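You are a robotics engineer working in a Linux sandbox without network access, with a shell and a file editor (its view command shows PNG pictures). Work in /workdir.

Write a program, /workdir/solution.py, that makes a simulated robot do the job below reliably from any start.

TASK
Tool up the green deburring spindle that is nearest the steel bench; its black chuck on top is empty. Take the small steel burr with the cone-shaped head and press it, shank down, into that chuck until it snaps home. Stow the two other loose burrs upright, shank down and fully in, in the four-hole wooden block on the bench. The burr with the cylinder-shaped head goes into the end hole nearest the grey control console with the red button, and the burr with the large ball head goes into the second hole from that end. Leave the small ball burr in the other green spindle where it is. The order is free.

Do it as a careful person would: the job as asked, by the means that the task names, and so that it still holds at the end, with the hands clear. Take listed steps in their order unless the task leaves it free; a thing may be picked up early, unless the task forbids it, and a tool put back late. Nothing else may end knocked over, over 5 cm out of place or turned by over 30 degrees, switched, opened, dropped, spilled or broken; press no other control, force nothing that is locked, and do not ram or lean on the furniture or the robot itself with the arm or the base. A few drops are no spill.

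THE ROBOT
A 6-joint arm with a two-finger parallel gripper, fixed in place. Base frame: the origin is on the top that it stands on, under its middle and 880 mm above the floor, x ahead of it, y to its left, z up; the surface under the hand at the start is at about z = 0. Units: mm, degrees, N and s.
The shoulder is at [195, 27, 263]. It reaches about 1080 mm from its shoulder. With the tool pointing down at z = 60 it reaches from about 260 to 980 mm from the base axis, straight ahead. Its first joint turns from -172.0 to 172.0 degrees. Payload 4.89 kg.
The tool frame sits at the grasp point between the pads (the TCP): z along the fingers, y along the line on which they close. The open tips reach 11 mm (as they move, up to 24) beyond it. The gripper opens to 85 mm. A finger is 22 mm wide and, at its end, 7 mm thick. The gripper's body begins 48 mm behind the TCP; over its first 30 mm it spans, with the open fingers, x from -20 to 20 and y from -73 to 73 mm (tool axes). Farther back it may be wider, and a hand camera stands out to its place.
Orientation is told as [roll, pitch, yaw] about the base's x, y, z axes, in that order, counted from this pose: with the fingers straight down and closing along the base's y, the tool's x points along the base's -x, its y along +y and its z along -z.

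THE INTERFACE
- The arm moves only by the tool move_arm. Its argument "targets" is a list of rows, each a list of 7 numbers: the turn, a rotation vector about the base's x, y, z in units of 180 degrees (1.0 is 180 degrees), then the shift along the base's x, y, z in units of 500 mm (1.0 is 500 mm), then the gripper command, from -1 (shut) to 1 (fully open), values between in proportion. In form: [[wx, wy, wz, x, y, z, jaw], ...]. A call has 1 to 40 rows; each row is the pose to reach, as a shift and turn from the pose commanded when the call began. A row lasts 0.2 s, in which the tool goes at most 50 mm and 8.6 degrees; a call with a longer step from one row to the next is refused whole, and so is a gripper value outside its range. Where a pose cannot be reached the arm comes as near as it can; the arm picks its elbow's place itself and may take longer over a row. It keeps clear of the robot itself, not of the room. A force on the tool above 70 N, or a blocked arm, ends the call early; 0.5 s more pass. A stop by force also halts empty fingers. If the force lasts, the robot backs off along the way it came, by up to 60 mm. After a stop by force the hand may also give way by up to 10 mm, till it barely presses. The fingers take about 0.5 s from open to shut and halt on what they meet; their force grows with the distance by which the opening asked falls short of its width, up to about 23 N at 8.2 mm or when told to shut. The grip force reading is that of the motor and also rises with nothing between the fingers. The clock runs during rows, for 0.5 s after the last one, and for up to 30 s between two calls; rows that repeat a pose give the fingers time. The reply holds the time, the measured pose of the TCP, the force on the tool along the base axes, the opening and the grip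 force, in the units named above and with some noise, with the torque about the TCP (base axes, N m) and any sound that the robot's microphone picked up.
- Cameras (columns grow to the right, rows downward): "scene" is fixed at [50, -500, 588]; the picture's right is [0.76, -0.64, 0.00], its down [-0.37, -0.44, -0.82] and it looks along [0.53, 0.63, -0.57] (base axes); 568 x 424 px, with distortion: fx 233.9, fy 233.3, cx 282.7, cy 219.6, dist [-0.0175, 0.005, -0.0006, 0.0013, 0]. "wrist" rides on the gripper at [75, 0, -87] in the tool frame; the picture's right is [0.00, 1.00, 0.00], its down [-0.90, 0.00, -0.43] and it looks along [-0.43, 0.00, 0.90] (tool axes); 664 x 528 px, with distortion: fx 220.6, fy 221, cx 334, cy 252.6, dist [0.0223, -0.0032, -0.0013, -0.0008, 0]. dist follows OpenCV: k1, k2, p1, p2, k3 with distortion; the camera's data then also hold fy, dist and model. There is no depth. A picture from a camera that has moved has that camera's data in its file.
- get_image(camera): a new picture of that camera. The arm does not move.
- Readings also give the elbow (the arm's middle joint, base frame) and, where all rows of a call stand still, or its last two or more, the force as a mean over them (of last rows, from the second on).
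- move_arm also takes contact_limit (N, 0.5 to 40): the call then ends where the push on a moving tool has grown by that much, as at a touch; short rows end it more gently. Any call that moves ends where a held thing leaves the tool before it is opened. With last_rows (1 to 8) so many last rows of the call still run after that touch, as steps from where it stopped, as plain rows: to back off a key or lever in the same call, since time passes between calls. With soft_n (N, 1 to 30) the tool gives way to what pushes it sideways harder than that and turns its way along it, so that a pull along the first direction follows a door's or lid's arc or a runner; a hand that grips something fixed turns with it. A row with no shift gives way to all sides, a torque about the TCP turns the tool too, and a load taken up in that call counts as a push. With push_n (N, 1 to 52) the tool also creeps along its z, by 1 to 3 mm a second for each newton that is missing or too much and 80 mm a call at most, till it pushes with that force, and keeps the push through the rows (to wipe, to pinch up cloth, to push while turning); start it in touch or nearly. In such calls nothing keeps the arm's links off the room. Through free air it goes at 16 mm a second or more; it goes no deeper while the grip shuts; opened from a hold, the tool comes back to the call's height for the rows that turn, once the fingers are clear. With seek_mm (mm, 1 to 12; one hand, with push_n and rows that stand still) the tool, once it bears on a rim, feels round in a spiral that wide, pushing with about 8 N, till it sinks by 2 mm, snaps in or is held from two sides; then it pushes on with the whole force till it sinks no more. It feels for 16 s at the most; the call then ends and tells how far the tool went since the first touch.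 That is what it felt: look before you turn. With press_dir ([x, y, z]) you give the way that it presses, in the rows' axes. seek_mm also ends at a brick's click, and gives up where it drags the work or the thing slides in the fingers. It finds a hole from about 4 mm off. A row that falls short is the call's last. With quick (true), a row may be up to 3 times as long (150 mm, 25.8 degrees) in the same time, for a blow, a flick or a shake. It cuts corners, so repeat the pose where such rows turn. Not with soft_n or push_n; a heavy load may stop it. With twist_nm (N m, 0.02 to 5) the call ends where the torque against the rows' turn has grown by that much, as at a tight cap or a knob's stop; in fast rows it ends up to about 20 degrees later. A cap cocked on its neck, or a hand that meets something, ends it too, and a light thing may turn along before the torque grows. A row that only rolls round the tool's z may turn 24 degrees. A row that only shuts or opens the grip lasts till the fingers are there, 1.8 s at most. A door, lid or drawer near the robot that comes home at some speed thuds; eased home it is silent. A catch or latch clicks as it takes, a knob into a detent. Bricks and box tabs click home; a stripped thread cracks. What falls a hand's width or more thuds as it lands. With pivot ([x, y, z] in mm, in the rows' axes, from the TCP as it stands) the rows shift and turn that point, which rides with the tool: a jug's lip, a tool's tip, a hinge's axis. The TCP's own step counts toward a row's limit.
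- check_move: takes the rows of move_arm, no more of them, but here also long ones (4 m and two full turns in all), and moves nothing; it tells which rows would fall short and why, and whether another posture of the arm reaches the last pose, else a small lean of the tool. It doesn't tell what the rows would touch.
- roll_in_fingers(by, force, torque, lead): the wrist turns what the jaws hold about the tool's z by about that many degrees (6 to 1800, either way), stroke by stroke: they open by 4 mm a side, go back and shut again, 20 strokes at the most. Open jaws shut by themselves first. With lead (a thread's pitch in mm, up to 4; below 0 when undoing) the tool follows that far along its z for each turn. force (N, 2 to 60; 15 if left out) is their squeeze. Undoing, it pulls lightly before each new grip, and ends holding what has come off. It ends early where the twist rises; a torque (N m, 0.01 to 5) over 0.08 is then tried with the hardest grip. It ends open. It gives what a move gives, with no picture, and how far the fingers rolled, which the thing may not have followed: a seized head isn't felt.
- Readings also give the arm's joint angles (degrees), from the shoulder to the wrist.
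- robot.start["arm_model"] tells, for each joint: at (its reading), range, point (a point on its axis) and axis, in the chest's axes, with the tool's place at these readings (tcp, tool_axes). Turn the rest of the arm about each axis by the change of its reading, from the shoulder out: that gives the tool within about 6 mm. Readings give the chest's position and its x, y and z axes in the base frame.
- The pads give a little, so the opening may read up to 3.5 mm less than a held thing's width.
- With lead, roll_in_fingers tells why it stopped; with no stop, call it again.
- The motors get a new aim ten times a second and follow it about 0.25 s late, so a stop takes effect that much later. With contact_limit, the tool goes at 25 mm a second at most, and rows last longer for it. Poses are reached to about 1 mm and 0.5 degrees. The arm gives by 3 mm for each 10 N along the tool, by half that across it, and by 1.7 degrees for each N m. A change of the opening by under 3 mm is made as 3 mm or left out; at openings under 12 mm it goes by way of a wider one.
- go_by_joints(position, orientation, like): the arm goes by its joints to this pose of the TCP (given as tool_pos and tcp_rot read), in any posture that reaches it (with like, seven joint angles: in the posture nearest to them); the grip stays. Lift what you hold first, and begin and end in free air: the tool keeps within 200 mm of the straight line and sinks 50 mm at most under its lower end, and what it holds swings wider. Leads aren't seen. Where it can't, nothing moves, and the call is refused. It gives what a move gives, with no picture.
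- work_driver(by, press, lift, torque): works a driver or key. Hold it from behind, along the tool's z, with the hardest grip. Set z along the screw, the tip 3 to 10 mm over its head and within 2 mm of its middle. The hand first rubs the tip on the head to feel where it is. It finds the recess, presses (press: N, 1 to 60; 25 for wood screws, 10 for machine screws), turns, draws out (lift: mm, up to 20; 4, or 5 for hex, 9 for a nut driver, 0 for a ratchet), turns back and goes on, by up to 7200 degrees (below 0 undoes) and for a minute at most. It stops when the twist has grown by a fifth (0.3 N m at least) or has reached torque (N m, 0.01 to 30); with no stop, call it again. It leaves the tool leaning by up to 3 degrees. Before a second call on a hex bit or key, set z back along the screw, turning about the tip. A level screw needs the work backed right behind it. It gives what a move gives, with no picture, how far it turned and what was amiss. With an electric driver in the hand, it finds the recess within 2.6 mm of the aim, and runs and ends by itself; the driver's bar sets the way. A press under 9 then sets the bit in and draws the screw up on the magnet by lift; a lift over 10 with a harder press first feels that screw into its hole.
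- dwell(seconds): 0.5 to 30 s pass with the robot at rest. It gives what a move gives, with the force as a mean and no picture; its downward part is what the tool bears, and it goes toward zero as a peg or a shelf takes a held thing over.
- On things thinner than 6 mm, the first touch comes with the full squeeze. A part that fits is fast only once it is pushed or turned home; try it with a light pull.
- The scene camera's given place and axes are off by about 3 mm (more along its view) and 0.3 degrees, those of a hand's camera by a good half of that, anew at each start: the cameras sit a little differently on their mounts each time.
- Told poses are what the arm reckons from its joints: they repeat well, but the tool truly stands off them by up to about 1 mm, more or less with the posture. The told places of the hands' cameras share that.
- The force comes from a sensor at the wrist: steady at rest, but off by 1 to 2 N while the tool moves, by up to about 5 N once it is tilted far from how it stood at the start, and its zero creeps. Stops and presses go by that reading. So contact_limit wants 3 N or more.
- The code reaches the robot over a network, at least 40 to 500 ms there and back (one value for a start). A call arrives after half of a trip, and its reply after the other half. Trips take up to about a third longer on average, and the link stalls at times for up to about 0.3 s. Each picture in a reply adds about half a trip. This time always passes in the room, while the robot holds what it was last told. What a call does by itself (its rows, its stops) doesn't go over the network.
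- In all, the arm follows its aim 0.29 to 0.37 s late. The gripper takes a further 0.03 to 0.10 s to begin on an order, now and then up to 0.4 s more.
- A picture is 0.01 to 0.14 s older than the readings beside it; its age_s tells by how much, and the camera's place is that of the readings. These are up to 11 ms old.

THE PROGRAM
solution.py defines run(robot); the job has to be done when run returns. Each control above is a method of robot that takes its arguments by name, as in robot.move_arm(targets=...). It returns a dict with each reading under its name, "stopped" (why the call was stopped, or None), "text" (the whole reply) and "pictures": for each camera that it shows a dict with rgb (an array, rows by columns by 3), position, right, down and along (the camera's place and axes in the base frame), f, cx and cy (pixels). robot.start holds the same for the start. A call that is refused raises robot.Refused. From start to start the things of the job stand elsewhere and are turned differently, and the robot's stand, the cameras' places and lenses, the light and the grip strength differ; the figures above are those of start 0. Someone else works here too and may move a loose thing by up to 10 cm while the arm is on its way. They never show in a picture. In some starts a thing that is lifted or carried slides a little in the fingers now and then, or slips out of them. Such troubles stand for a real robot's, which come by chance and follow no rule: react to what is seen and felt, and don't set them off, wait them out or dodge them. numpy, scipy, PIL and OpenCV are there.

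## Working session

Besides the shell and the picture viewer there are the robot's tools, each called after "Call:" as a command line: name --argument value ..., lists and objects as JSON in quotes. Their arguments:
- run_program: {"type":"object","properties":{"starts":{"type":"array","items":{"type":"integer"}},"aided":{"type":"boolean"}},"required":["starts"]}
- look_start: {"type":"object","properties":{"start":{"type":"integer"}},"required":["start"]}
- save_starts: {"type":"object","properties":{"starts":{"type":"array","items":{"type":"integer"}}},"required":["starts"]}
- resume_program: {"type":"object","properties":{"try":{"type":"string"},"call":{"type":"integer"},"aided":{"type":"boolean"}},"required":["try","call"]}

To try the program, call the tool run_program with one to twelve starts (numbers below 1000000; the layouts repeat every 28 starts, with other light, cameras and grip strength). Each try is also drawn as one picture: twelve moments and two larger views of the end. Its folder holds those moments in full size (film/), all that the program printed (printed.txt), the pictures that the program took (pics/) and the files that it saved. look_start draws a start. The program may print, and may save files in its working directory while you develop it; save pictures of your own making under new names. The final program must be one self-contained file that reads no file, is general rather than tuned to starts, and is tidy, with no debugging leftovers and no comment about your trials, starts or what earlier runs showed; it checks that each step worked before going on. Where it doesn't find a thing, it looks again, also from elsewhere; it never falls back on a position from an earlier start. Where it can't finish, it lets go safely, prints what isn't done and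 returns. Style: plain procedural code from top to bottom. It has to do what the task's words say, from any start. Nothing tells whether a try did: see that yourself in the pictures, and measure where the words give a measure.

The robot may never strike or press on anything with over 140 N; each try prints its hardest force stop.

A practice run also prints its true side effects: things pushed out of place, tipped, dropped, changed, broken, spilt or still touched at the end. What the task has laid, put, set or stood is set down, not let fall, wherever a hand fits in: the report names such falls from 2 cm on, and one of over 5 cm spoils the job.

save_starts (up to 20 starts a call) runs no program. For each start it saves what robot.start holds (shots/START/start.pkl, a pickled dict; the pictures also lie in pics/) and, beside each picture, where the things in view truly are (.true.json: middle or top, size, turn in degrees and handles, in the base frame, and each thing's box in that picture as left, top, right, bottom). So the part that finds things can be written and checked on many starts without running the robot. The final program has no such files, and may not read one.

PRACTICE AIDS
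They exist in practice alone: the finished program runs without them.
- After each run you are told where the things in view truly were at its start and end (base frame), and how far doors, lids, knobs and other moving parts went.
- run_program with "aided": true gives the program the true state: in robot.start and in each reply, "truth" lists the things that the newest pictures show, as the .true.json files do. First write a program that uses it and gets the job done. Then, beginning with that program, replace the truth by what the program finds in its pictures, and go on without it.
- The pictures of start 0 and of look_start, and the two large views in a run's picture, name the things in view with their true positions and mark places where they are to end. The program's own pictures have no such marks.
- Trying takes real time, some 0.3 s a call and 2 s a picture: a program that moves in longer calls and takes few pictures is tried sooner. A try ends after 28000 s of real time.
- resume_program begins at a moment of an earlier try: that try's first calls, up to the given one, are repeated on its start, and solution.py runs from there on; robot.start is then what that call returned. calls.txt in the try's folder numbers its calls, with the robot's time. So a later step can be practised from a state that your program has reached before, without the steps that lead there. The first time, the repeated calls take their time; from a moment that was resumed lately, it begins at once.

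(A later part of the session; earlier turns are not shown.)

Call:
run_program --starts '[112,113,114,115,116,117,118,119,120,121,122,123]' --aided false

```text
start 112: the program ran to its end; ended at 528 s after 231 calls; force stops 0; side effects: none; picture: runs/061_start112/film.png
truly, at the start (base frame, mm): near spindle chuck middle [428.0, -45.0, 273.0], turned to 0.0 degrees (shut 0.0, open 360.0); cylinder burr middle [189.0, -300.0, 4.0], turned -90.0 degrees; fourth burr hole top [270.0, -369.0, 8.0], turned -90.0 degrees; large ball burr middle [178.0, -267.0, 23.0], turned 109.0 degrees; third burr hole top [270.0, -333.0, 8.0], turned -90.0 degrees; console emergency stop button middle [300.0, -750.0, 250.0], slid to 0.0 (shut 0.0, open 6.0); near spindle switch middle [219.0, -465.0, 110.0], turned to 0.0 degrees (shut 0.0, open 80.0); far spindle switch middle [219.0, -540.0, 110.0], turned to 0.0 degrees (shut 0.0, open 80.0); near brush switch middle [219.0, -615.0, 110.0], turned to 0.0 degrees (shut 0.0, open 80.0); far brush switch middle [219.0, -690.0, 110.0], turned to 0.0 degrees (shut 0.0, open 80.0)
truly, at the end (base frame, mm): near spindle chuck middle [428.0, -45.0, 273.0], turned to 0.0 degrees (shut 0.0, open 360.0); cylinder burr middle [270.0, -368.0, 32.0], turned 64.0 degrees; fourth burr hole top [270.0, -369.0, 8.0], turned -90.0 degrees; large ball burr middle [270.0, -334.0, 31.0], turned -75.0 degrees; third burr hole top [270.0, -333.0, 8.0], turned -90.0 degrees; cone burr middle [428.0, -45.0, 289.0], turned -146.0 degrees; near spindle nose middle [428.0, -45.0, 204.0], turned to 0.0 degrees (shut -4.0, open 4.0); far spindle chuck middle [780.0, -35.0, 267.0], turned to 0.0 degrees (shut 0.0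, open 360.0); far spindle nose middle [780.0, -35.0, 201.0], turned to 0.0 degrees (shut -4.0, open 4.0)
truly, parts that move: near spindle chuck turns from 0 (shut) to 360 (open) degrees: 0 at the start, -0.1 to 0.1 on the way, 0 at the end; console emergency stop button slides from 0 (shut) to 6 (open) mm: 0 at the start, 0 to 0 on the way, 0 at the end; near spindle switch turns from 0 (shut) to 80 (open) degrees: 0 at the start, 0 to 0 on the way, 0 at the end; far spindle switch turns from 0 (shut) to 80 (open) degrees: 0 at the start, 0 to 0 on the way, 0 at the end; near brush switch turns from 0 (shut) to 80 (open) degrees: 0 at the start, 0 to 0 on the way, 0 at the end; far brush switch turns from 0 (shut) to 80 (open) degrees: 0 at the start, 0 to 0 on the way, 0 at the end; near spindle nose turns from -4 (shut) to 4 (open) degrees: 0 at the start, 0 to 0.2 on the way, 0 at the end; reset button slides from 0 (shut) to 4 (open) mm: -0 at the start, -0 to -0 on the way, -0 at the end
the cylinder burr slipped out of the fingers

start 113: the program ran to its end; ended at 474 s after 216 calls; force stops 0; side effects: none; picture: runs/061_start113/film.png
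truly, at the start (base frame, mm): near spindle chuck middle [334.0, 271.0, 273.0], turned to 0.0 degrees (shut 0.0, open 360.0); cylinder burr middle [346.0, -78.0, 4.0], turned -45.0 degrees; fourth burr hole top [452.0, -70.0, 8.0], turned -45.0 degrees; large ball burr middle [169.0, -292.0, 23.0], turned 96.0 degrees; third burr hole top [426.0, -45.0, 8.0], turned -45.0 degrees; far spindle chuck middle [576.0, 527.0, 267.0], turned to 0.0 degrees (shut 0.0, open 360.0); near spindle nose middle [334.0, 271.0, 204.0], turned to 0.0 degrees (shut -4.0, open 4.0); far spindle nose middle [576.0, 527.0, 201.0], turned to 0.0 degrees (shut -4.0, open 4.0)
truly, at the end (base frame, mm): near spindle chuck middle [334.0, 271.0, 273.0], turned to -0.3 degrees (shut 0.0, open 360.0); cylinder burr middle [452.0, -70.0, 32.0], turned 69.0 degrees; fourth burr hole top [452.0, -70.0, 8.0], turned -45.0 degrees; large ball burr middle [426.0, -45.0, 31.0], turned -48.0 degrees; third burr hole top [426.0, -45.0, 8.0], turned -45.0 degrees; cone burr middle [334.0, 271.0, 289.0], turned -76.0 degrees; near spindle nose middle [334.0, 271.0, 204.0], turned to 0.0 degrees (shut -4.0, open 4.0); small ball burr middle [576.0, 527.0, 284.0], turned -45.0 degrees; far spindle chuck middle [576.0, 527.0, 267.0], turned to 0.0 degrees (shut 0.0, open 360.0); far spindle nose middle [576.0, 527.0, 201.0], turned to 0.0 degrees (shut -4.0, open 4.0)
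truly, parts that move: near spindle chuck turns from 0 (shut) to 360 (open) degrees: 0 at the start, -0.3 to 0.2 on the way, -0.3 at the end; far spindle chuck turns from 0 (shut) to 360 (open) degrees: 0 at the start, 0 to 0 on the way, 0 at the end; near spindle nose turns from -4 (shut) to 4 (open) degrees: 0 at the start, -0.3 to 0.4 on the way, 0 at the end; far spindle nose turns from -4 (shut) to 4 (open) degrees: 0 at the start, 0 to 0 on the way, 0 at the end; near spindle switch turns from 0 (shut) to 80 (open) degrees: 0 at the start, 0 to 0 on the way, 0 at the end; far spindle switch turns from 0 (shut) to 80 (open) degrees: 0 at the start, 0 to 0 on the way, 0 at the end; near brush switch turns from 0 (shut) to 80 (open) degrees: 0 at the start, 0 to 0 on the way, 0 at the end; console emergency stop button slides from 0 (shut) to 6 (open) mm: 0 at the start, 0 to 0 on the way, 0 at the end

start 114: the program ran to its end; ended at 791 s after 321 calls; force stops 0; side effects: none; picture: runs/061_start114/film.png
truly, at the start (base frame, mm): near spindle chuck middle [428.0, -44.0, 273.0], turned to 0.0 degrees (shut 0.0, open 360.0); cylinder burr middle [189.0, -300.0, 4.0], turned -90.0 degrees; fourth burr hole top [270.0, -369.0, 8.0], turned -90.0 degrees; large ball burr middle [114.0, -300.0, 23.0], turned -176.0 degrees; third burr hole top [270.0, -333.0, 8.0], turned -90.0 degrees; near spindle switch middle [219.0, -465.0, 110.0], turned to 0.0 degrees (shut 0.0, open 80.0); far spindle switch middle [219.0, -540.0, 110.0], turned to 0.0 degrees (shut 0.0, open 80.0); console emergency stop button middle [300.0, -750.0, 250.0], slid to 0.0 (shut 0.0, open 6.0); near brush switch middle [219.0, -615.0, 110.0], turned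 to 0.0 degrees (shut 0.0, open 80.0)
truly, at the end (base frame, mm): near spindle chuck middle [428.0, -45.0, 273.0], turned to -0.2 degrees (shut 0.0, open 360.0); cylinder burr middle [270.0, -368.0, 32.0], turned 32.0 degrees; fourth burr hole top [270.0, -369.0, 8.0], turned -90.0 degrees; large ball burr middle [270.0, -333.0, 31.0], turned -174.0 degrees; third burr hole top [270.0, -333.0, 8.0], turned -90.0 degrees; cone burr middle [428.0, -45.0, 289.0], turned 126.0 degrees; near spindle nose middle [428.0, -45.0, 204.0], turned to 0.0 degrees (shut -4.0, open 4.0); small ball burr middle [780.0, -35.0, 284.0], turned -90.0 degrees; far spindle chuck middle [780.0, -35.0, 267.0], turned to 0.0 degrees (shut 0.0, open 360.0); far spindle nose middle [780.0, -35.0, 201.0], turned to 0.0 degrees (shut -4.0, open 4.0)
truly, parts that move: near spindle chuck turns from 0 (shut) to 360 (open) degrees: 0 at the start, -0.2 to 0 on the way, -0.2 at the end; near spindle switch turns from 0 (shut) to 80 (open) degrees: 0 at the start, 0 to 0 on the way, 0 at the end; far spindle switch turns from 0 (shut) to 80 (open) degrees: 0 at the start, 0 to 0 on the way, 0 at the end; console emergency stop button slides from 0 (shut) to 6 (open) mm: 0 at the start, 0 to 0 on the way, 0 at the end; near brush switch turns from 0 (shut) to 80 (open) degrees: 0 at the start, 0 to 0 on the way, 0 at the end; near spindle nose turns from -4 (shut) to 4 (open) degrees: 0 at the start, 0 to 0.2 on the way, 0 at the end; far brush switch turns from 0 (shut) to 80 (open) degrees: 0 at the start, 0 to 0 on the way, 0 at the end; reset button slides from 0 (shut) to 4 (open) mm: -0 at the start, -0 to -0 on the way, -0 at the end
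the ball burr slipped out of the fingers
the ball burr slipped out of the fingers
the ball burr slipped out of the fingers
the ball burr was not where it had been seen
the ball burr was not where it had been seen

start 115: the program ran to its end; ended at 425 s after 208 calls; force stops 0; side effects: none; picture: runs/061_start115/film.png
truly, at the start (base frame, mm): near spindle chuck middle [428.0, 6.0, 273.0], turned to 0.0 degrees (shut 0.0, open 360.0); cylinder burr middle [189.0, -250.0, 4.0], turned -90.0 degrees; fourth burr hole top [270.0, -319.0, 8.0], turned -90.0 degrees; large ball burr middle [311.0, -143.0, 23.0], turned 58.0 degrees; third burr hole top [270.0, -283.0, 8.0], turned -90.0 degrees; near spindle nose middle [428.0, 6.0, 204.0], turned to 0.0 degrees (shut -4.0, open 4.0); far spindle chuck middle [780.0, 15.0, 267.0], turned to 0.0 degrees (shut 0.0, open 360.0); cone burr middle [270.0, -211.0, 33.0], turned -90.0 degrees; far spindle nose middle [780.0, 15.0, 201.0], turned to 0.0 degrees (shut -4.0, open 4.0)
truly, at the end (base frame, mm): near spindle chuck middle [428.0, 6.0, 273.0], turned to -0.2 degrees (shut 0.0, open 360.0); cylinder burr middle [271.0, -319.0, 32.0], turned -28.0 degrees; fourth burr hole top [270.0, -319.0, 8.0], turned -90.0 degrees; large ball burr middle [270.0, -283.0, 31.0], turned -150.0 degrees; third burr hole top [270.0, -283.0, 8.0], turned -90.0 degrees; cone burr middle [428.0, 6.0, 289.0], turned -98.0 degrees; near spindle nose middle [428.0, 6.0, 204.0], turned to -0.0 degrees (shut -4.0, open 4.0); small ball burr middle [780.0, 15.0, 284.0], turned -90.0 degrees; far spindle chuck middle [780.0, 15.0, 267.0], turned to 0.0 degrees (shut 0.0, open 360.0); far spindle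 nose middle [780.0, 15.0, 201.0], turned to 0.0 degrees (shut -4.0, open 4.0)
truly, parts that move: near spindle chuck turns from 0 (shut) to 360 (open) degrees: 0 at the start, -0.4 to 0.2 on the way, -0.2 at the end; near spindle nose turns from -4 (shut) to 4 (open) degrees: 0 at the start, -0.3 to 0.3 on the way, -0 at the end; far spindle chuck turns from 0 (shut) to 360 (open) degrees: 0 at the start, 0 to 0 on the way, 0 at the end; far spindle nose turns from -4 (shut) to 4 (open) degrees: 0 at the start, 0 to 0 on the way, 0 at the end; near spindle switch turns from 0 (shut) to 80 (open) degrees: 0 at the start, 0 to 0 on the way, 0 at the end; far spindle switch turns from 0 (shut) to 80 (open) degrees: 0 at the start, 0 to 0 on the way, 0 at the end; near brush switch turns from 0 (shut) to 80 (open) degrees: 0 at the start, 0 to 0 on the way, 0 at the end; console emergency stop button slides from 0 (shut) to 6 (open) mm: 0 at the start, 0 to 0 on the way, 0 at the end

start 116: the program ran to its end; ended at 519 s after 245 calls; force stops 0; side effects: none; picture: runs/061_start116/film.png
truly, at the start (base frame, mm): near spindle chuck middle [428.0, -45.0, 273.0], turned to 0.0 degrees (shut 0.0, open 360.0); cylinder burr middle [189.0, -300.0, 4.0], turned -90.0 degrees; fourth burr hole top [270.0, -369.0, 8.0], turned -90.0 degrees; large ball burr middle [99.0, -329.0, 23.0], turned 4.0 degrees; third burr hole top [270.0, -333.0, 8.0], turned -90.0 degrees; near spindle nose middle [428.0, -45.0, 204.0], turned to 0.0 degrees (shut -4.0, open 4.0); small ball burr middle [780.0, -35.0, 284.0], turned -90.0 degrees; far spindle chuck middle [780.0, -35.0, 267.0], turned to 0.0 degrees (shut 0.0, open 360.0); far spindle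 nose middle [780.0, -35.0, 201.0], turned to 0.0 degrees (shut -4.0, open 4.0)
truly, at the end (base frame, mm): near spindle chuck middle [428.0, -45.0, 273.0], turned to -1.6 degrees (shut 0.0, open 360.0); cylinder burr middle [270.0, -369.0, 32.0], turned 32.0 degrees; fourth burr hole top [270.0, -369.0, 8.0], turned -90.0 degrees; large ball burr middle [270.0, -333.0, 31.0], turned 156.0 degrees; third burr hole top [270.0, -333.0, 8.0], turned -90.0 degrees; cone burr middle [428.0, -45.0, 289.0], turned -146.0 degrees; near spindle nose middle [428.0, -45.0, 204.0], turned to 0.0 degrees (shut -4.0, open 4.0); small ball burr middle [780.0, -35.0, 284.0], turned -90.0 degrees; far spindle chuck middle [780.0, -35.0, 267.0], turned to 0.0 degrees (shut 0.0, open 360.0); far spindle nose middle [780.0, -35.0, 201.0], turned to 0.0 degrees (shut -4.0, open 4.0)
truly, parts that move: near spindle chuck turns from 0 (shut) to 360 (open) degrees: 0 at the start, -1.6 to 0 on the way, -1.6 at the end; near spindle nose turns from -4 (shut) to 4 (open) degrees: 0 at the start, -0.4 to 0.3 on the way, 0 at the end; far spindle chuck turns from 0 (shut) to 360 (open) degrees: 0 at the start, 0 to 0 on the way, 0 at the end; far spindle nose turns from -4 (shut) to 4 (open) degrees: 0 at the start, 0 to 0 on the way, 0 at the end; near spindle switch turns from 0 (shut) to 80 (open) degrees: 0 at the start, 0 to 0 on the way, 0 at the end; far spindle switch turns from 0 (shut) to 80 (open) degrees: 0 at the start, 0 to 0 on the way, 0 at the end; near brush switch turns from 0 (shut) to 80 (open) degrees: 0 at the start, 0 to 0 on the way, 0 at the end; far brush switch turns from 0 (shut) to 80 (open) degrees: 0 at the start, 0 to 0 on the way, 0 at the end

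start 117: the program ran to its end; ended at 472 s after 244 calls; force stops 0; side effects: none; picture: runs/061_start117/film.png
truly, at the start (base frame, mm): near spindle chuck middle [428.0, -94.0, 273.0], turned to 0.0 degrees (shut 0.0, open 360.0); cylinder burr middle [189.0, -350.0, 4.0], turned -90.0 degrees; fourth burr hole top [270.0, -419.0, 8.0], turned -90.0 degrees; large ball burr middle [110.0, -440.0, 23.0], turned 44.0 degrees; third burr hole top [270.0, -383.0, 8.0], turned -90.0 degrees; small ball burr middle [780.0, -85.0, 284.0], turned -90.0 degrees; near spindle nose middle [428.0, -94.0, 204.0], turned to 0.0 degrees (shut -4.0, open 4.0); far spindle chuck middle [780.0, -85.0, 267.0], turned to 0.0 degrees (shut 0.0, open 360.0); far spindle nose middle [780.0, -85.0, 201.0], turned to 0.0 degrees (shut -4.0, open 4.0)
truly, at the end (base frame, mm): near spindle chuck middle [428.0, -94.0, 273.0], turned to 3.5 degrees (shut 0.0, open 360.0); cylinder burr middle [270.0, -418.0, 32.0], turned 56.0 degrees; fourth burr hole top [270.0, -419.0, 8.0], turned -90.0 degrees; large ball burr middle [270.0, -383.0, 31.0], turned 140.0 degrees; third burr hole top [270.0, -383.0, 8.0], turned -90.0 degrees; cone burr middle [428.0, -94.0, 289.0], turned -154.0 degrees; near spindle nose middle [428.0, -94.0, 204.0], turned to -0.0 degrees (shut -4.0, open 4.0); small ball burr middle [780.0, -85.0, 284.0], turned -90.0 degrees; far spindle chuck middle [780.0, -85.0, 267.0], turned to 0.0 degrees (shut 0.0, open 360.0); far spindle nose middle [780.0, -85.0, 201.0], turned to 0.0 degrees (shut -4.0, open 4.0)
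truly, parts that move: near spindle chuck turns from 0 (shut) to 360 (open) degrees: 0 at the start, 0 to 3.5 on the way, 3.5 at the end; near spindle nose turns from -4 (shut) to 4 (open) degrees: 0 at the start, -0.1 to 0.3 on the way, -0 at the end; far spindle chuck turns from 0 (shut) to 360 (open) degrees: 0 at the start, 0 to 0 on the way, 0 at the end; far spindle nose turns from -4 (shut) to 4 (open) degrees: 0 at the start, 0 to 0 on the way, 0 at the end; near spindle switch turns from 0 (shut) to 80 (open) degrees: 0 at the start, 0 to 0 on the way, 0 at the end; far spindle switch turns from 0 (shut) to 80 (open) degrees: 0 at the start, 0 to 0 on the way, 0 at the end; near brush switch turns from 0 (shut) to 80 (open) degrees: 0 at the start, 0 to 0 on the way, 0 at the end; far brush switch turns from 0 (shut) to 80 (open) degrees: 0 at the start, 0 to 0 on the way, 0 at the end

start 118: the program ran to its end; ended at 667 s after 255 calls; force stops 0; side effects: none; picture: runs/061_start118/film.png
truly, at the start (base frame, mm): near spindle chuck middle [95.0, 378.0, 273.0], turned to 0.0 degrees (shut 0.0, open 360.0); cylinder burr middle [350.0, 139.0, 4.0], turned 0.0 degrees; fourth burr hole top [419.0, 220.0, 8.0], turned 0.0 degrees; large ball burr middle [328.0, -101.0, 23.0], turned 35.0 degrees; third burr hole top [383.0, 220.0, 8.0], turned 0.0 degrees; near spindle nose middle [95.0, 378.0, 204.0], turned to 0.0 degrees (shut -4.0, open 4.0); near spindle switch middle [515.0, 169.0, 110.0], turned to 0.0 degrees (shut 0.0, open 80.0); cone burr middle [311.0, 220.0, 33.0], turned 0.0 degrees; far spindle chuck middle [85.0, 730.0, 267.0], turned to 0.0 degrees (shut 0.0, open 360.0)
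truly, at the end (base frame, mm): near spindle chuck middle [94.0, 378.0, 273.0], turned to -2.4 degrees (shut 0.0, open 360.0); cylinder burr middle [419.0, 220.0, 32.0], turned 122.0 degrees; fourth burr hole top [419.0, 220.0, 8.0], turned 0.0 degrees; large ball burr middle [384.0, 219.0, 31.0], turned 60.0 degrees; third burr hole top [383.0, 220.0, 8.0], turned 0.0 degrees; cone burr middle [94.0, 378.0, 289.0], turned -49.0 degrees; near spindle nose middle [94.0, 378.0, 204.0], turned to -0.0 degrees (shut -4.0, open 4.0); small ball burr middle [85.0, 730.0, 284.0], turned 0.0 degrees; far spindle chuck middle [85.0, 730.0, 267.0], turned to 0.0 degrees (shut 0.0, open 360.0); far spindle nose middle [85.0, 730.0, 201.0], turned to 0.0 degrees (shut -4.0, open 4.0)
truly, parts that move: near spindle chuck turns from 0 (shut) to 360 (open) degrees: 0 at the start, -2.6 to 0 on the way, -2.4 at the end; near spindle nose turns from -4 (shut) to 4 (open) degrees: 0 at the start, -0.5 to 0.3 on the way, -0 at the end; near spindle switch turns from 0 (shut) to 80 (open) degrees: 0 at the start, 0 to 0 on the way, 0 at the end; far spindle chuck turns from 0 (shut) to 360 (open) degrees: 0 at the start, 0 to 0 on the way, 0 at the end; far spindle switch turns from 0 (shut) to 80 (open) degrees: 0 at the start, 0 to 0 on the way, 0 at the end; near brush switch turns from 0 (shut) to 80 (open) degrees: 0 at the start, 0 to 0 on the way, 0 at the end; console emergency stop button slides from 0 (shut) to 6 (open) mm: 0 at the start, 0 to 0 on the way, 0 at the end; far brush switch turns from 0 (shut) to 80 (open) degrees: 0 at the start, 0 to 0 on the way, 0 at the end

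start 119: the program ran to its end; ended at 747 s after 332 calls; force stops 0; side effects: none; picture: runs/061_start119/film.png
truly, at the start (base frame, mm): near spindle chuck middle [94.0, 378.0, 273.0], turned to 0.0 degrees (shut 0.0, open 360.0); cylinder burr middle [350.0, 139.0, 4.0], turned 0.0 degrees; fourth burr hole top [419.0, 220.0, 8.0], turned 0.0 degrees; large ball burr middle [439.0, -139.0, 23.0], turned 58.0 degrees; third burr hole top [383.0, 220.0, 8.0], turned 0.0 degrees; near spindle switch middle [515.0, 169.0, 110.0], turned to 0.0 degrees (shut 0.0, open 80.0); far spindle switch middle [590.0, 169.0, 110.0], turned to 0.0 degrees (shut 0.0, open 80.0)
truly, at the end (base frame, mm): near spindle chuck middle [95.0, 378.0, 273.0], turned to 9.8 degrees (shut 0.0, open 360.0); cylinder burr middle [418.0, 220.0, 32.0], turned 86.0 degrees; fourth burr hole top [419.0, 220.0, 8.0], turned 0.0 degrees; large ball burr middle [383.0, 219.0, 31.0], turned 130.0 degrees; third burr hole top [383.0, 220.0, 8.0], turned 0.0 degrees; cone burr middle [95.0, 378.0, 289.0], turned -154.0 degrees; near spindle nose middle [95.0, 378.0, 204.0], turned to 0.0 degrees (shut -4.0, open 4.0); small ball burr middle [85.0, 730.0, 284.0], turned 0.0 degrees; far spindle chuck middle [85.0, 730.0, 267.0], turned to 0.0 degrees (shut 0.0, open 360.0); far spindle nose middle [85.0, 730.0, 201.0], turned to 0.0 degrees (shut -4.0, open 4.0)
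truly, parts that move: near spindle chuck turns from 0 (shut) to 360 (open) degrees: 0 at the start, -5.5 to 9.9 on the way, 9.8 at the end; near spindle switch turns from 0 (shut) to 80 (open) degrees: 0 at the start, 0 to 0 on the way, 0 at the end; far spindle switch turns from 0 (shut) to 80 (open) degrees: 0 at the start, 0 to 0 on the way, 0 at the end; near spindle nose turns from -4 (shut) to 4 (open) degrees: 0 at the start, -0.4 to 0.1 on the way, 0 at the end; near brush switch turns from 0 (shut) to 80 (open) degrees: 0 at the start, 0 to 0 on the way, 0 at the end; console emergency stop button slides from 0 (shut) to 6 (open) mm: 0 at the start, 0 to 0 on the way, 0 at the end; far brush switch turns from 0 (shut) to 80 (open) degrees: 0 at the start, 0 to 0 on the way, 0 at the end; reset button slides from 0 (shut) to 4 (open) mm: -0 at the start, -0 to -0 on the way, -0 at the end

start 120: the program ran to its end; ended at 522 s after 252 calls; force stops 0; side effects: none; picture: runs/061_start120/film.png
truly, at the start (base frame, mm): near spindle chuck middle [334.0, 271.0, 273.0], turned to 0.0 degrees (shut 0.0, open 360.0); cylinder burr middle [346.0, -78.0, 4.0], turned -45.0 degrees; fourth burr hole top [452.0, -70.0, 8.0], turned -45.0 degrees; large ball burr middle [199.0, -283.0, 23.0], turned 139.0 degrees; third burr hole top [426.0, -45.0, 8.0], turned -45.0 degrees; console emergency stop button middle [742.0, -318.0, 250.0], slid to 0.0 (shut 0.0, open 6.0); far spindle switch middle [537.0, -227.0, 110.0], turned to 0.0 degrees (shut 0.0, open 80.0); near brush switch middle [590.0, -280.0, 110.0], turned to 0.0 degrees (shut 0.0, open 80.0); near spindle switch middle [484.0, -174.0, 110.0], turned to 0.0 degrees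 (shut 0.0, open 80.0)
truly, at the end (base frame, mm): near spindle chuck middle [334.0, 271.0, 273.0], turned to 0.3 degrees (shut 0.0, open 360.0); cylinder burr middle [452.0, -69.0, 32.0], turned -151.0 degrees; fourth burr hole top [452.0, -70.0, 8.0], turned -45.0 degrees; large ball burr middle [426.0, -45.0, 31.0], turned -45.0 degrees; third burr hole top [426.0, -45.0, 8.0], turned -45.0 degrees; cone burr middle [334.0, 271.0, 289.0], turned -65.0 degrees; near spindle nose middle [334.0, 271.0, 204.0], turned to 0.0 degrees (shut -4.0, open 4.0); small ball burr middle [576.0, 527.0, 284.0], turned -45.0 degrees; far spindle chuck middle [576.0, 527.0, 267.0], turned to 0.0 degrees (shut 0.0, open 360.0); far spindle nose middle [576.0, 527.0, 201.0], turned to 0.0 degrees (shut -4.0, open 4.0)
truly, parts that move: near spindle chuck turns from 0 (shut) to 360 (open) degrees: 0 at the start, 0 to 0.8 on the way, 0.3 at the end; console emergency stop button slides from 0 (shut) to 6 (open) mm: 0 at the start, 0 to 0 on the way, 0 at the end; far spindle switch turns from 0 (shut) to 80 (open) degrees: 0 at the start, 0 to 0 on the way, 0 at the end; near brush switch turns from 0 (shut) to 80 (open) degrees: 0 at the start, 0 to 0 on the way, 0 at the end; near spindle switch turns from 0 (shut) to 80 (open) degrees: 0 at the start, 0 to 0 on the way, 0 at the end; near spindle nose turns from -4 (shut) to 4 (open) degrees: 0 at the start, -0.3 to 0.6 on the way, 0 at the end; far brush switch turns from 0 (shut) to 80 (open) degrees: 0 at the start, 0 to 0 on the way, 0 at the end; right bench drawer slides from 0 (shut) to 360 (open) mm: 0 at the start, 0 to 0 on the way, 0 at the end

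start 121: the program ran to its end; ended at 426 s after 194 calls; force stops 0; side effects: none; picture: runs/061_start121/film.png
truly, at the start (base frame, mm): near spindle chuck middle [428.0, -45.0, 273.0], turned to 0.0 degrees (shut 0.0, open 360.0); cylinder burr middle [189.0, -300.0, 4.0], turned -90.0 degrees; fourth burr hole top [270.0, -369.0, 8.0], turned -90.0 degrees; large ball burr middle [171.0, -268.0, 23.0], turned 160.0 degrees; third burr hole top [270.0, -333.0, 8.0], turned -90.0 degrees; near spindle nose middle [428.0, -45.0, 204.0], turned to 0.0 degrees (shut -4.0, open 4.0); small ball burr middle [780.0, -35.0, 284.0], turned -90.0 degrees; far spindle chuck middle [780.0, -35.0, 267.0], turned to 0.0 degrees (shut 0.0, open 360.0)
truly, at the end (base frame, mm): near spindle chuck middle [428.0, -45.0, 273.0], turned to -2.6 degrees (shut 0.0, open 360.0); cylinder burr middle [270.0, -368.0, 32.0], turned 32.0 degrees; fourth burr hole top [270.0, -369.0, 8.0], turned -90.0 degrees; large ball burr middle [270.0, -333.0, 31.0], turned -16.0 degrees; third burr hole top [270.0, -333.0, 8.0], turned -90.0 degrees; cone burr middle [428.0, -45.0, 289.0], turned -144.0 degrees; near spindle nose middle [428.0, -45.0, 204.0], turned to 0.0 degrees (shut -4.0, open 4.0); small ball burr middle [780.0, -35.0, 284.0], turned -90.0 degrees; far spindle chuck middle [780.0, -35.0, 267.0], turned to 0.0 degrees (shut 0.0, open 360.0); far spindle nose middle [780.0, -35.0, 201.0], turned to 0.0 degrees (shut -4.0, open 4.0)
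truly, parts that move: near spindle chuck turns from 0 (shut) to 360 (open) degrees: 0 at the start, -2.7 to 0.1 on the way, -2.6 at the end; near spindle nose turns from -4 (shut) to 4 (open) degrees: 0 at the start, -0.1 to 0.3 on the way, 0 at the end; far spindle chuck turns from 0 (shut) to 360 (open) degrees: 0 at the start, 0 to 0 on the way, 0 at the end; near spindle switch turns from 0 (shut) to 80 (open) degrees: 0 at the start, 0 to 0 on the way, 0 at the end; far spindle switch turns from 0 (shut) to 80 (open) degrees: 0 at the start, 0 to 0 on the way, 0 at the end; near brush switch turns from 0 (shut) to 80 (open) degrees: 0 at the start, 0 to 0 on the way, 0 at the end; far brush switch turns from 0 (shut) to 80 (open) degrees: 0 at the start, 0 to 0 on the way, 0 at the end; console emergency stop button slides from 0 (shut) to 6 (open) mm: 0 at the start, 0 to 0 on the way, 0 at the end

start 122: the program ran to its end; ended at 1130 s after 473 calls; force stops 0; side effects: none; picture: runs/061_start122/film.png
truly, at the start (base frame, mm): near spindle chuck middle [95.0, 378.0, 273.0], turned to 0.0 degrees (shut 0.0, open 360.0); cylinder burr middle [350.0, 139.0, 4.0], turned 0.0 degrees; fourth burr hole top [419.0, 220.0, 8.0], turned 0.0 degrees; large ball burr middle [335.0, -3.0, 23.0], turned -71.0 degrees; third burr hole top [383.0, 220.0, 8.0], turned 0.0 degrees; near spindle switch middle [515.0, 169.0, 110.0], turned to 0.0 degrees (shut 0.0, open 80.0); far spindle switch middle [590.0, 169.0, 110.0], turned to 0.0 degrees (shut 0.0, open 80.0); near brush switch middle [665.0, 169.0, 110.0], turned to 0.0 degrees (shut 0.0, open 80.0); console emergency stop button middle [800.0, 250.0, 250.0], slid to 0.0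 (shut 0.0, open 6.0); far brush switch middle [740.0, 169.0, 110.0], turned to 0.0 degrees (shut 0.0, open 80.0)
truly, at the end (base frame, mm): near spindle chuck middle [95.0, 378.0, 273.0], turned to 4.4 degrees (shut 0.0, open 360.0); cylinder burr middle [419.0, 220.0, 32.0], turned -90.0 degrees; fourth burr hole top [419.0, 220.0, 8.0], turned 0.0 degrees; large ball burr middle [384.0, 220.0, 31.0], turned -77.0 degrees; third burr hole top [383.0, 220.0, 8.0], turned 0.0 degrees; cone burr middle [95.0, 378.0, 289.0], turned -18.0 degrees; near spindle nose middle [95.0, 378.0, 204.0], turned to 0.0 degrees (shut -4.0, open 4.0); far spindle chuck middle [85.0, 730.0, 267.0], turned to 0.0 degrees (shut 0.0, open 360.0); far spindle nose middle [85.0, 730.0, 201.0], turned to 0.0 degrees (shut -4.0, open 4.0)
truly, parts that move: near spindle chuck turns from 0 (shut) to 360 (open) degrees: 0 at the start, -0.1 to 5 on the way, 4.4 at the end; near spindle switch turns from 0 (shut) to 80 (open) degrees: 0 at the start, 0 to 0 on the way, 0 at the end; far spindle switch turns from 0 (shut) to 80 (open) degrees: 0 at the start, 0 to 0 on the way, 0 at the end; near brush switch turns from 0 (shut) to 80 (open) degrees: 0 at the start, 0 to 0 on the way, 0 at the end; console emergency stop button slides from 0 (shut) to 6 (open) mm: 0 at the start, 0 to 0 on the way, 0 at the end; far brush switch turns from 0 (shut) to 80 (open) degrees: 0 at the start, 0 to 0 on the way, 0 at the end; near spindle nose turns from -4 (shut) to 4 (open) degrees: 0 at the start, -0.5 to 0.7 on the way, 0 at the end; far spindle nose turns from -4 (shut) to 4 (open) degrees: 0 at the start, 0 to 0 on the way, 0 at the end
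the ball burr slipped out of the fingers
the cone burr slipped out of the fingers
the ball burr slipped out of the fingers

start 123: the program ran to its end; ended at 382 s after 190 calls; force stops 0; side effects: none; picture: runs/061_start123/film.png
truly, at the start (base frame, mm): near spindle chuck middle [378.0, -45.0, 273.0], turned to 0.0 degrees (shut 0.0, open 360.0); cylinder burr middle [139.0, -300.0, 4.0], turned -90.0 degrees; fourth burr hole top [220.0, -369.0, 8.0], turned -90.0 degrees; large ball burr middle [265.0, -258.0, 23.0], turned -33.0 degrees; third burr hole top [220.0, -333.0, 8.0], turned -90.0 degrees; console emergency stop button middle [250.0, -750.0, 250.0], slid to 0.0 (shut 0.0, open 6.0); far spindle switch middle [169.0, -540.0, 110.0], turned to 0.0 degrees (shut 0.0, open 80.0); near spindle switch middle [169.0, -465.0, 110.0], turned to 0.0 degrees (shut 0.0, open 80.0); near brush switch middle [169.0, -615.0, 110.0], turned to 0.0 degrees (shut 0.0, open 80.0); far brush switch middle [169.0, -690.0, 110.0], turned to 0.0 degrees (shut 0.0, open 80.0)
truly, at the end (base frame, mm): near spindle chuck middle [378.0, -45.0, 273.0], turned to 0.3 degrees (shut 0.0, open 360.0); cylinder burr middle [220.0, -368.0, 32.0], turned 14.0 degrees; fourth burr hole top [220.0, -369.0, 8.0], turned -90.0 degrees; large ball burr middle [220.0, -333.0, 31.0], turned 143.0 degrees; third burr hole top [220.0, -333.0, 8.0], turned -90.0 degrees; cone burr middle [378.0, -45.0, 289.0], turned -104.0 degrees; near spindle nose middle [378.0, -45.0, 204.0], turned to -0.0 degrees (shut -4.0, open 4.0); small ball burr middle [730.0, -35.0, 284.0], turned -90.0 degrees; far spindle chuck middle [730.0, -35.0, 267.0], turned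 to 0.0 degrees (shut 0.0, open 360.0); far spindle nose middle [730.0, -35.0, 201.0], turned to 0.0 degrees (shut -4.0, open 4.0)
truly, parts that move: near spindle chuck turns from 0 (shut) to 360 (open) degrees: 0 at the start, -0.6 to 0.3 on the way, 0.3 at the end; console emergency stop button slides from 0 (shut) to 6 (open) mm: 0 at the start, 0 to 0 on the way, 0 at the end; far spindle switch turns from 0 (shut) to 80 (open) degrees: 0 at the start, 0 to 0 on the way, 0 at the end; near spindle switch turns from 0 (shut) to 80 (open) degrees: 0 at the start, 0 to 0 on the way, 0 at the end; near brush switch turns from 0 (shut) to 80 (open) degrees: 0 at the start, 0 to 0 on the way, 0 at the end; far brush switch turns from 0 (shut) to 80 (open) degrees: 0 at the start, 0 to 0 on the way, 0 at the end; near spindle nose turns from -4 (shut) to 4 (open) degrees: 0 at the start, -0.2 to 0.3 on the way, -0 at the end; far spindle nose turns from -4 (shut) to 4 (open) degrees: 0 at the start, 0 to 0 on the way, 0 at the end
```

```bash
cd /workdir && md5sum solution.py /tmp/solution_final2.py && cat src/*.py | md5sum && python3 -c "import ast;ast.parse(open('solution.py').read());print('parses')" && grep -nE "open\(|truth|pickle|imwrite|\.save\(" solution.py; wc -l solution.py
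```

```text
6034da82b1425b330c3e535cdf7e2a5e  solution.py
6034da82b1425b330c3e535cdf7e2a5e  /tmp/solution_final2.py
6034da82b1425b330c3e535cdf7e2a5e  -
parses
596:    def is_open(a, b):
607:            if route[-1] not in unseen or len(route) > 1 and not is_open(stops[route[-2]], here):
1984 solution.py
```

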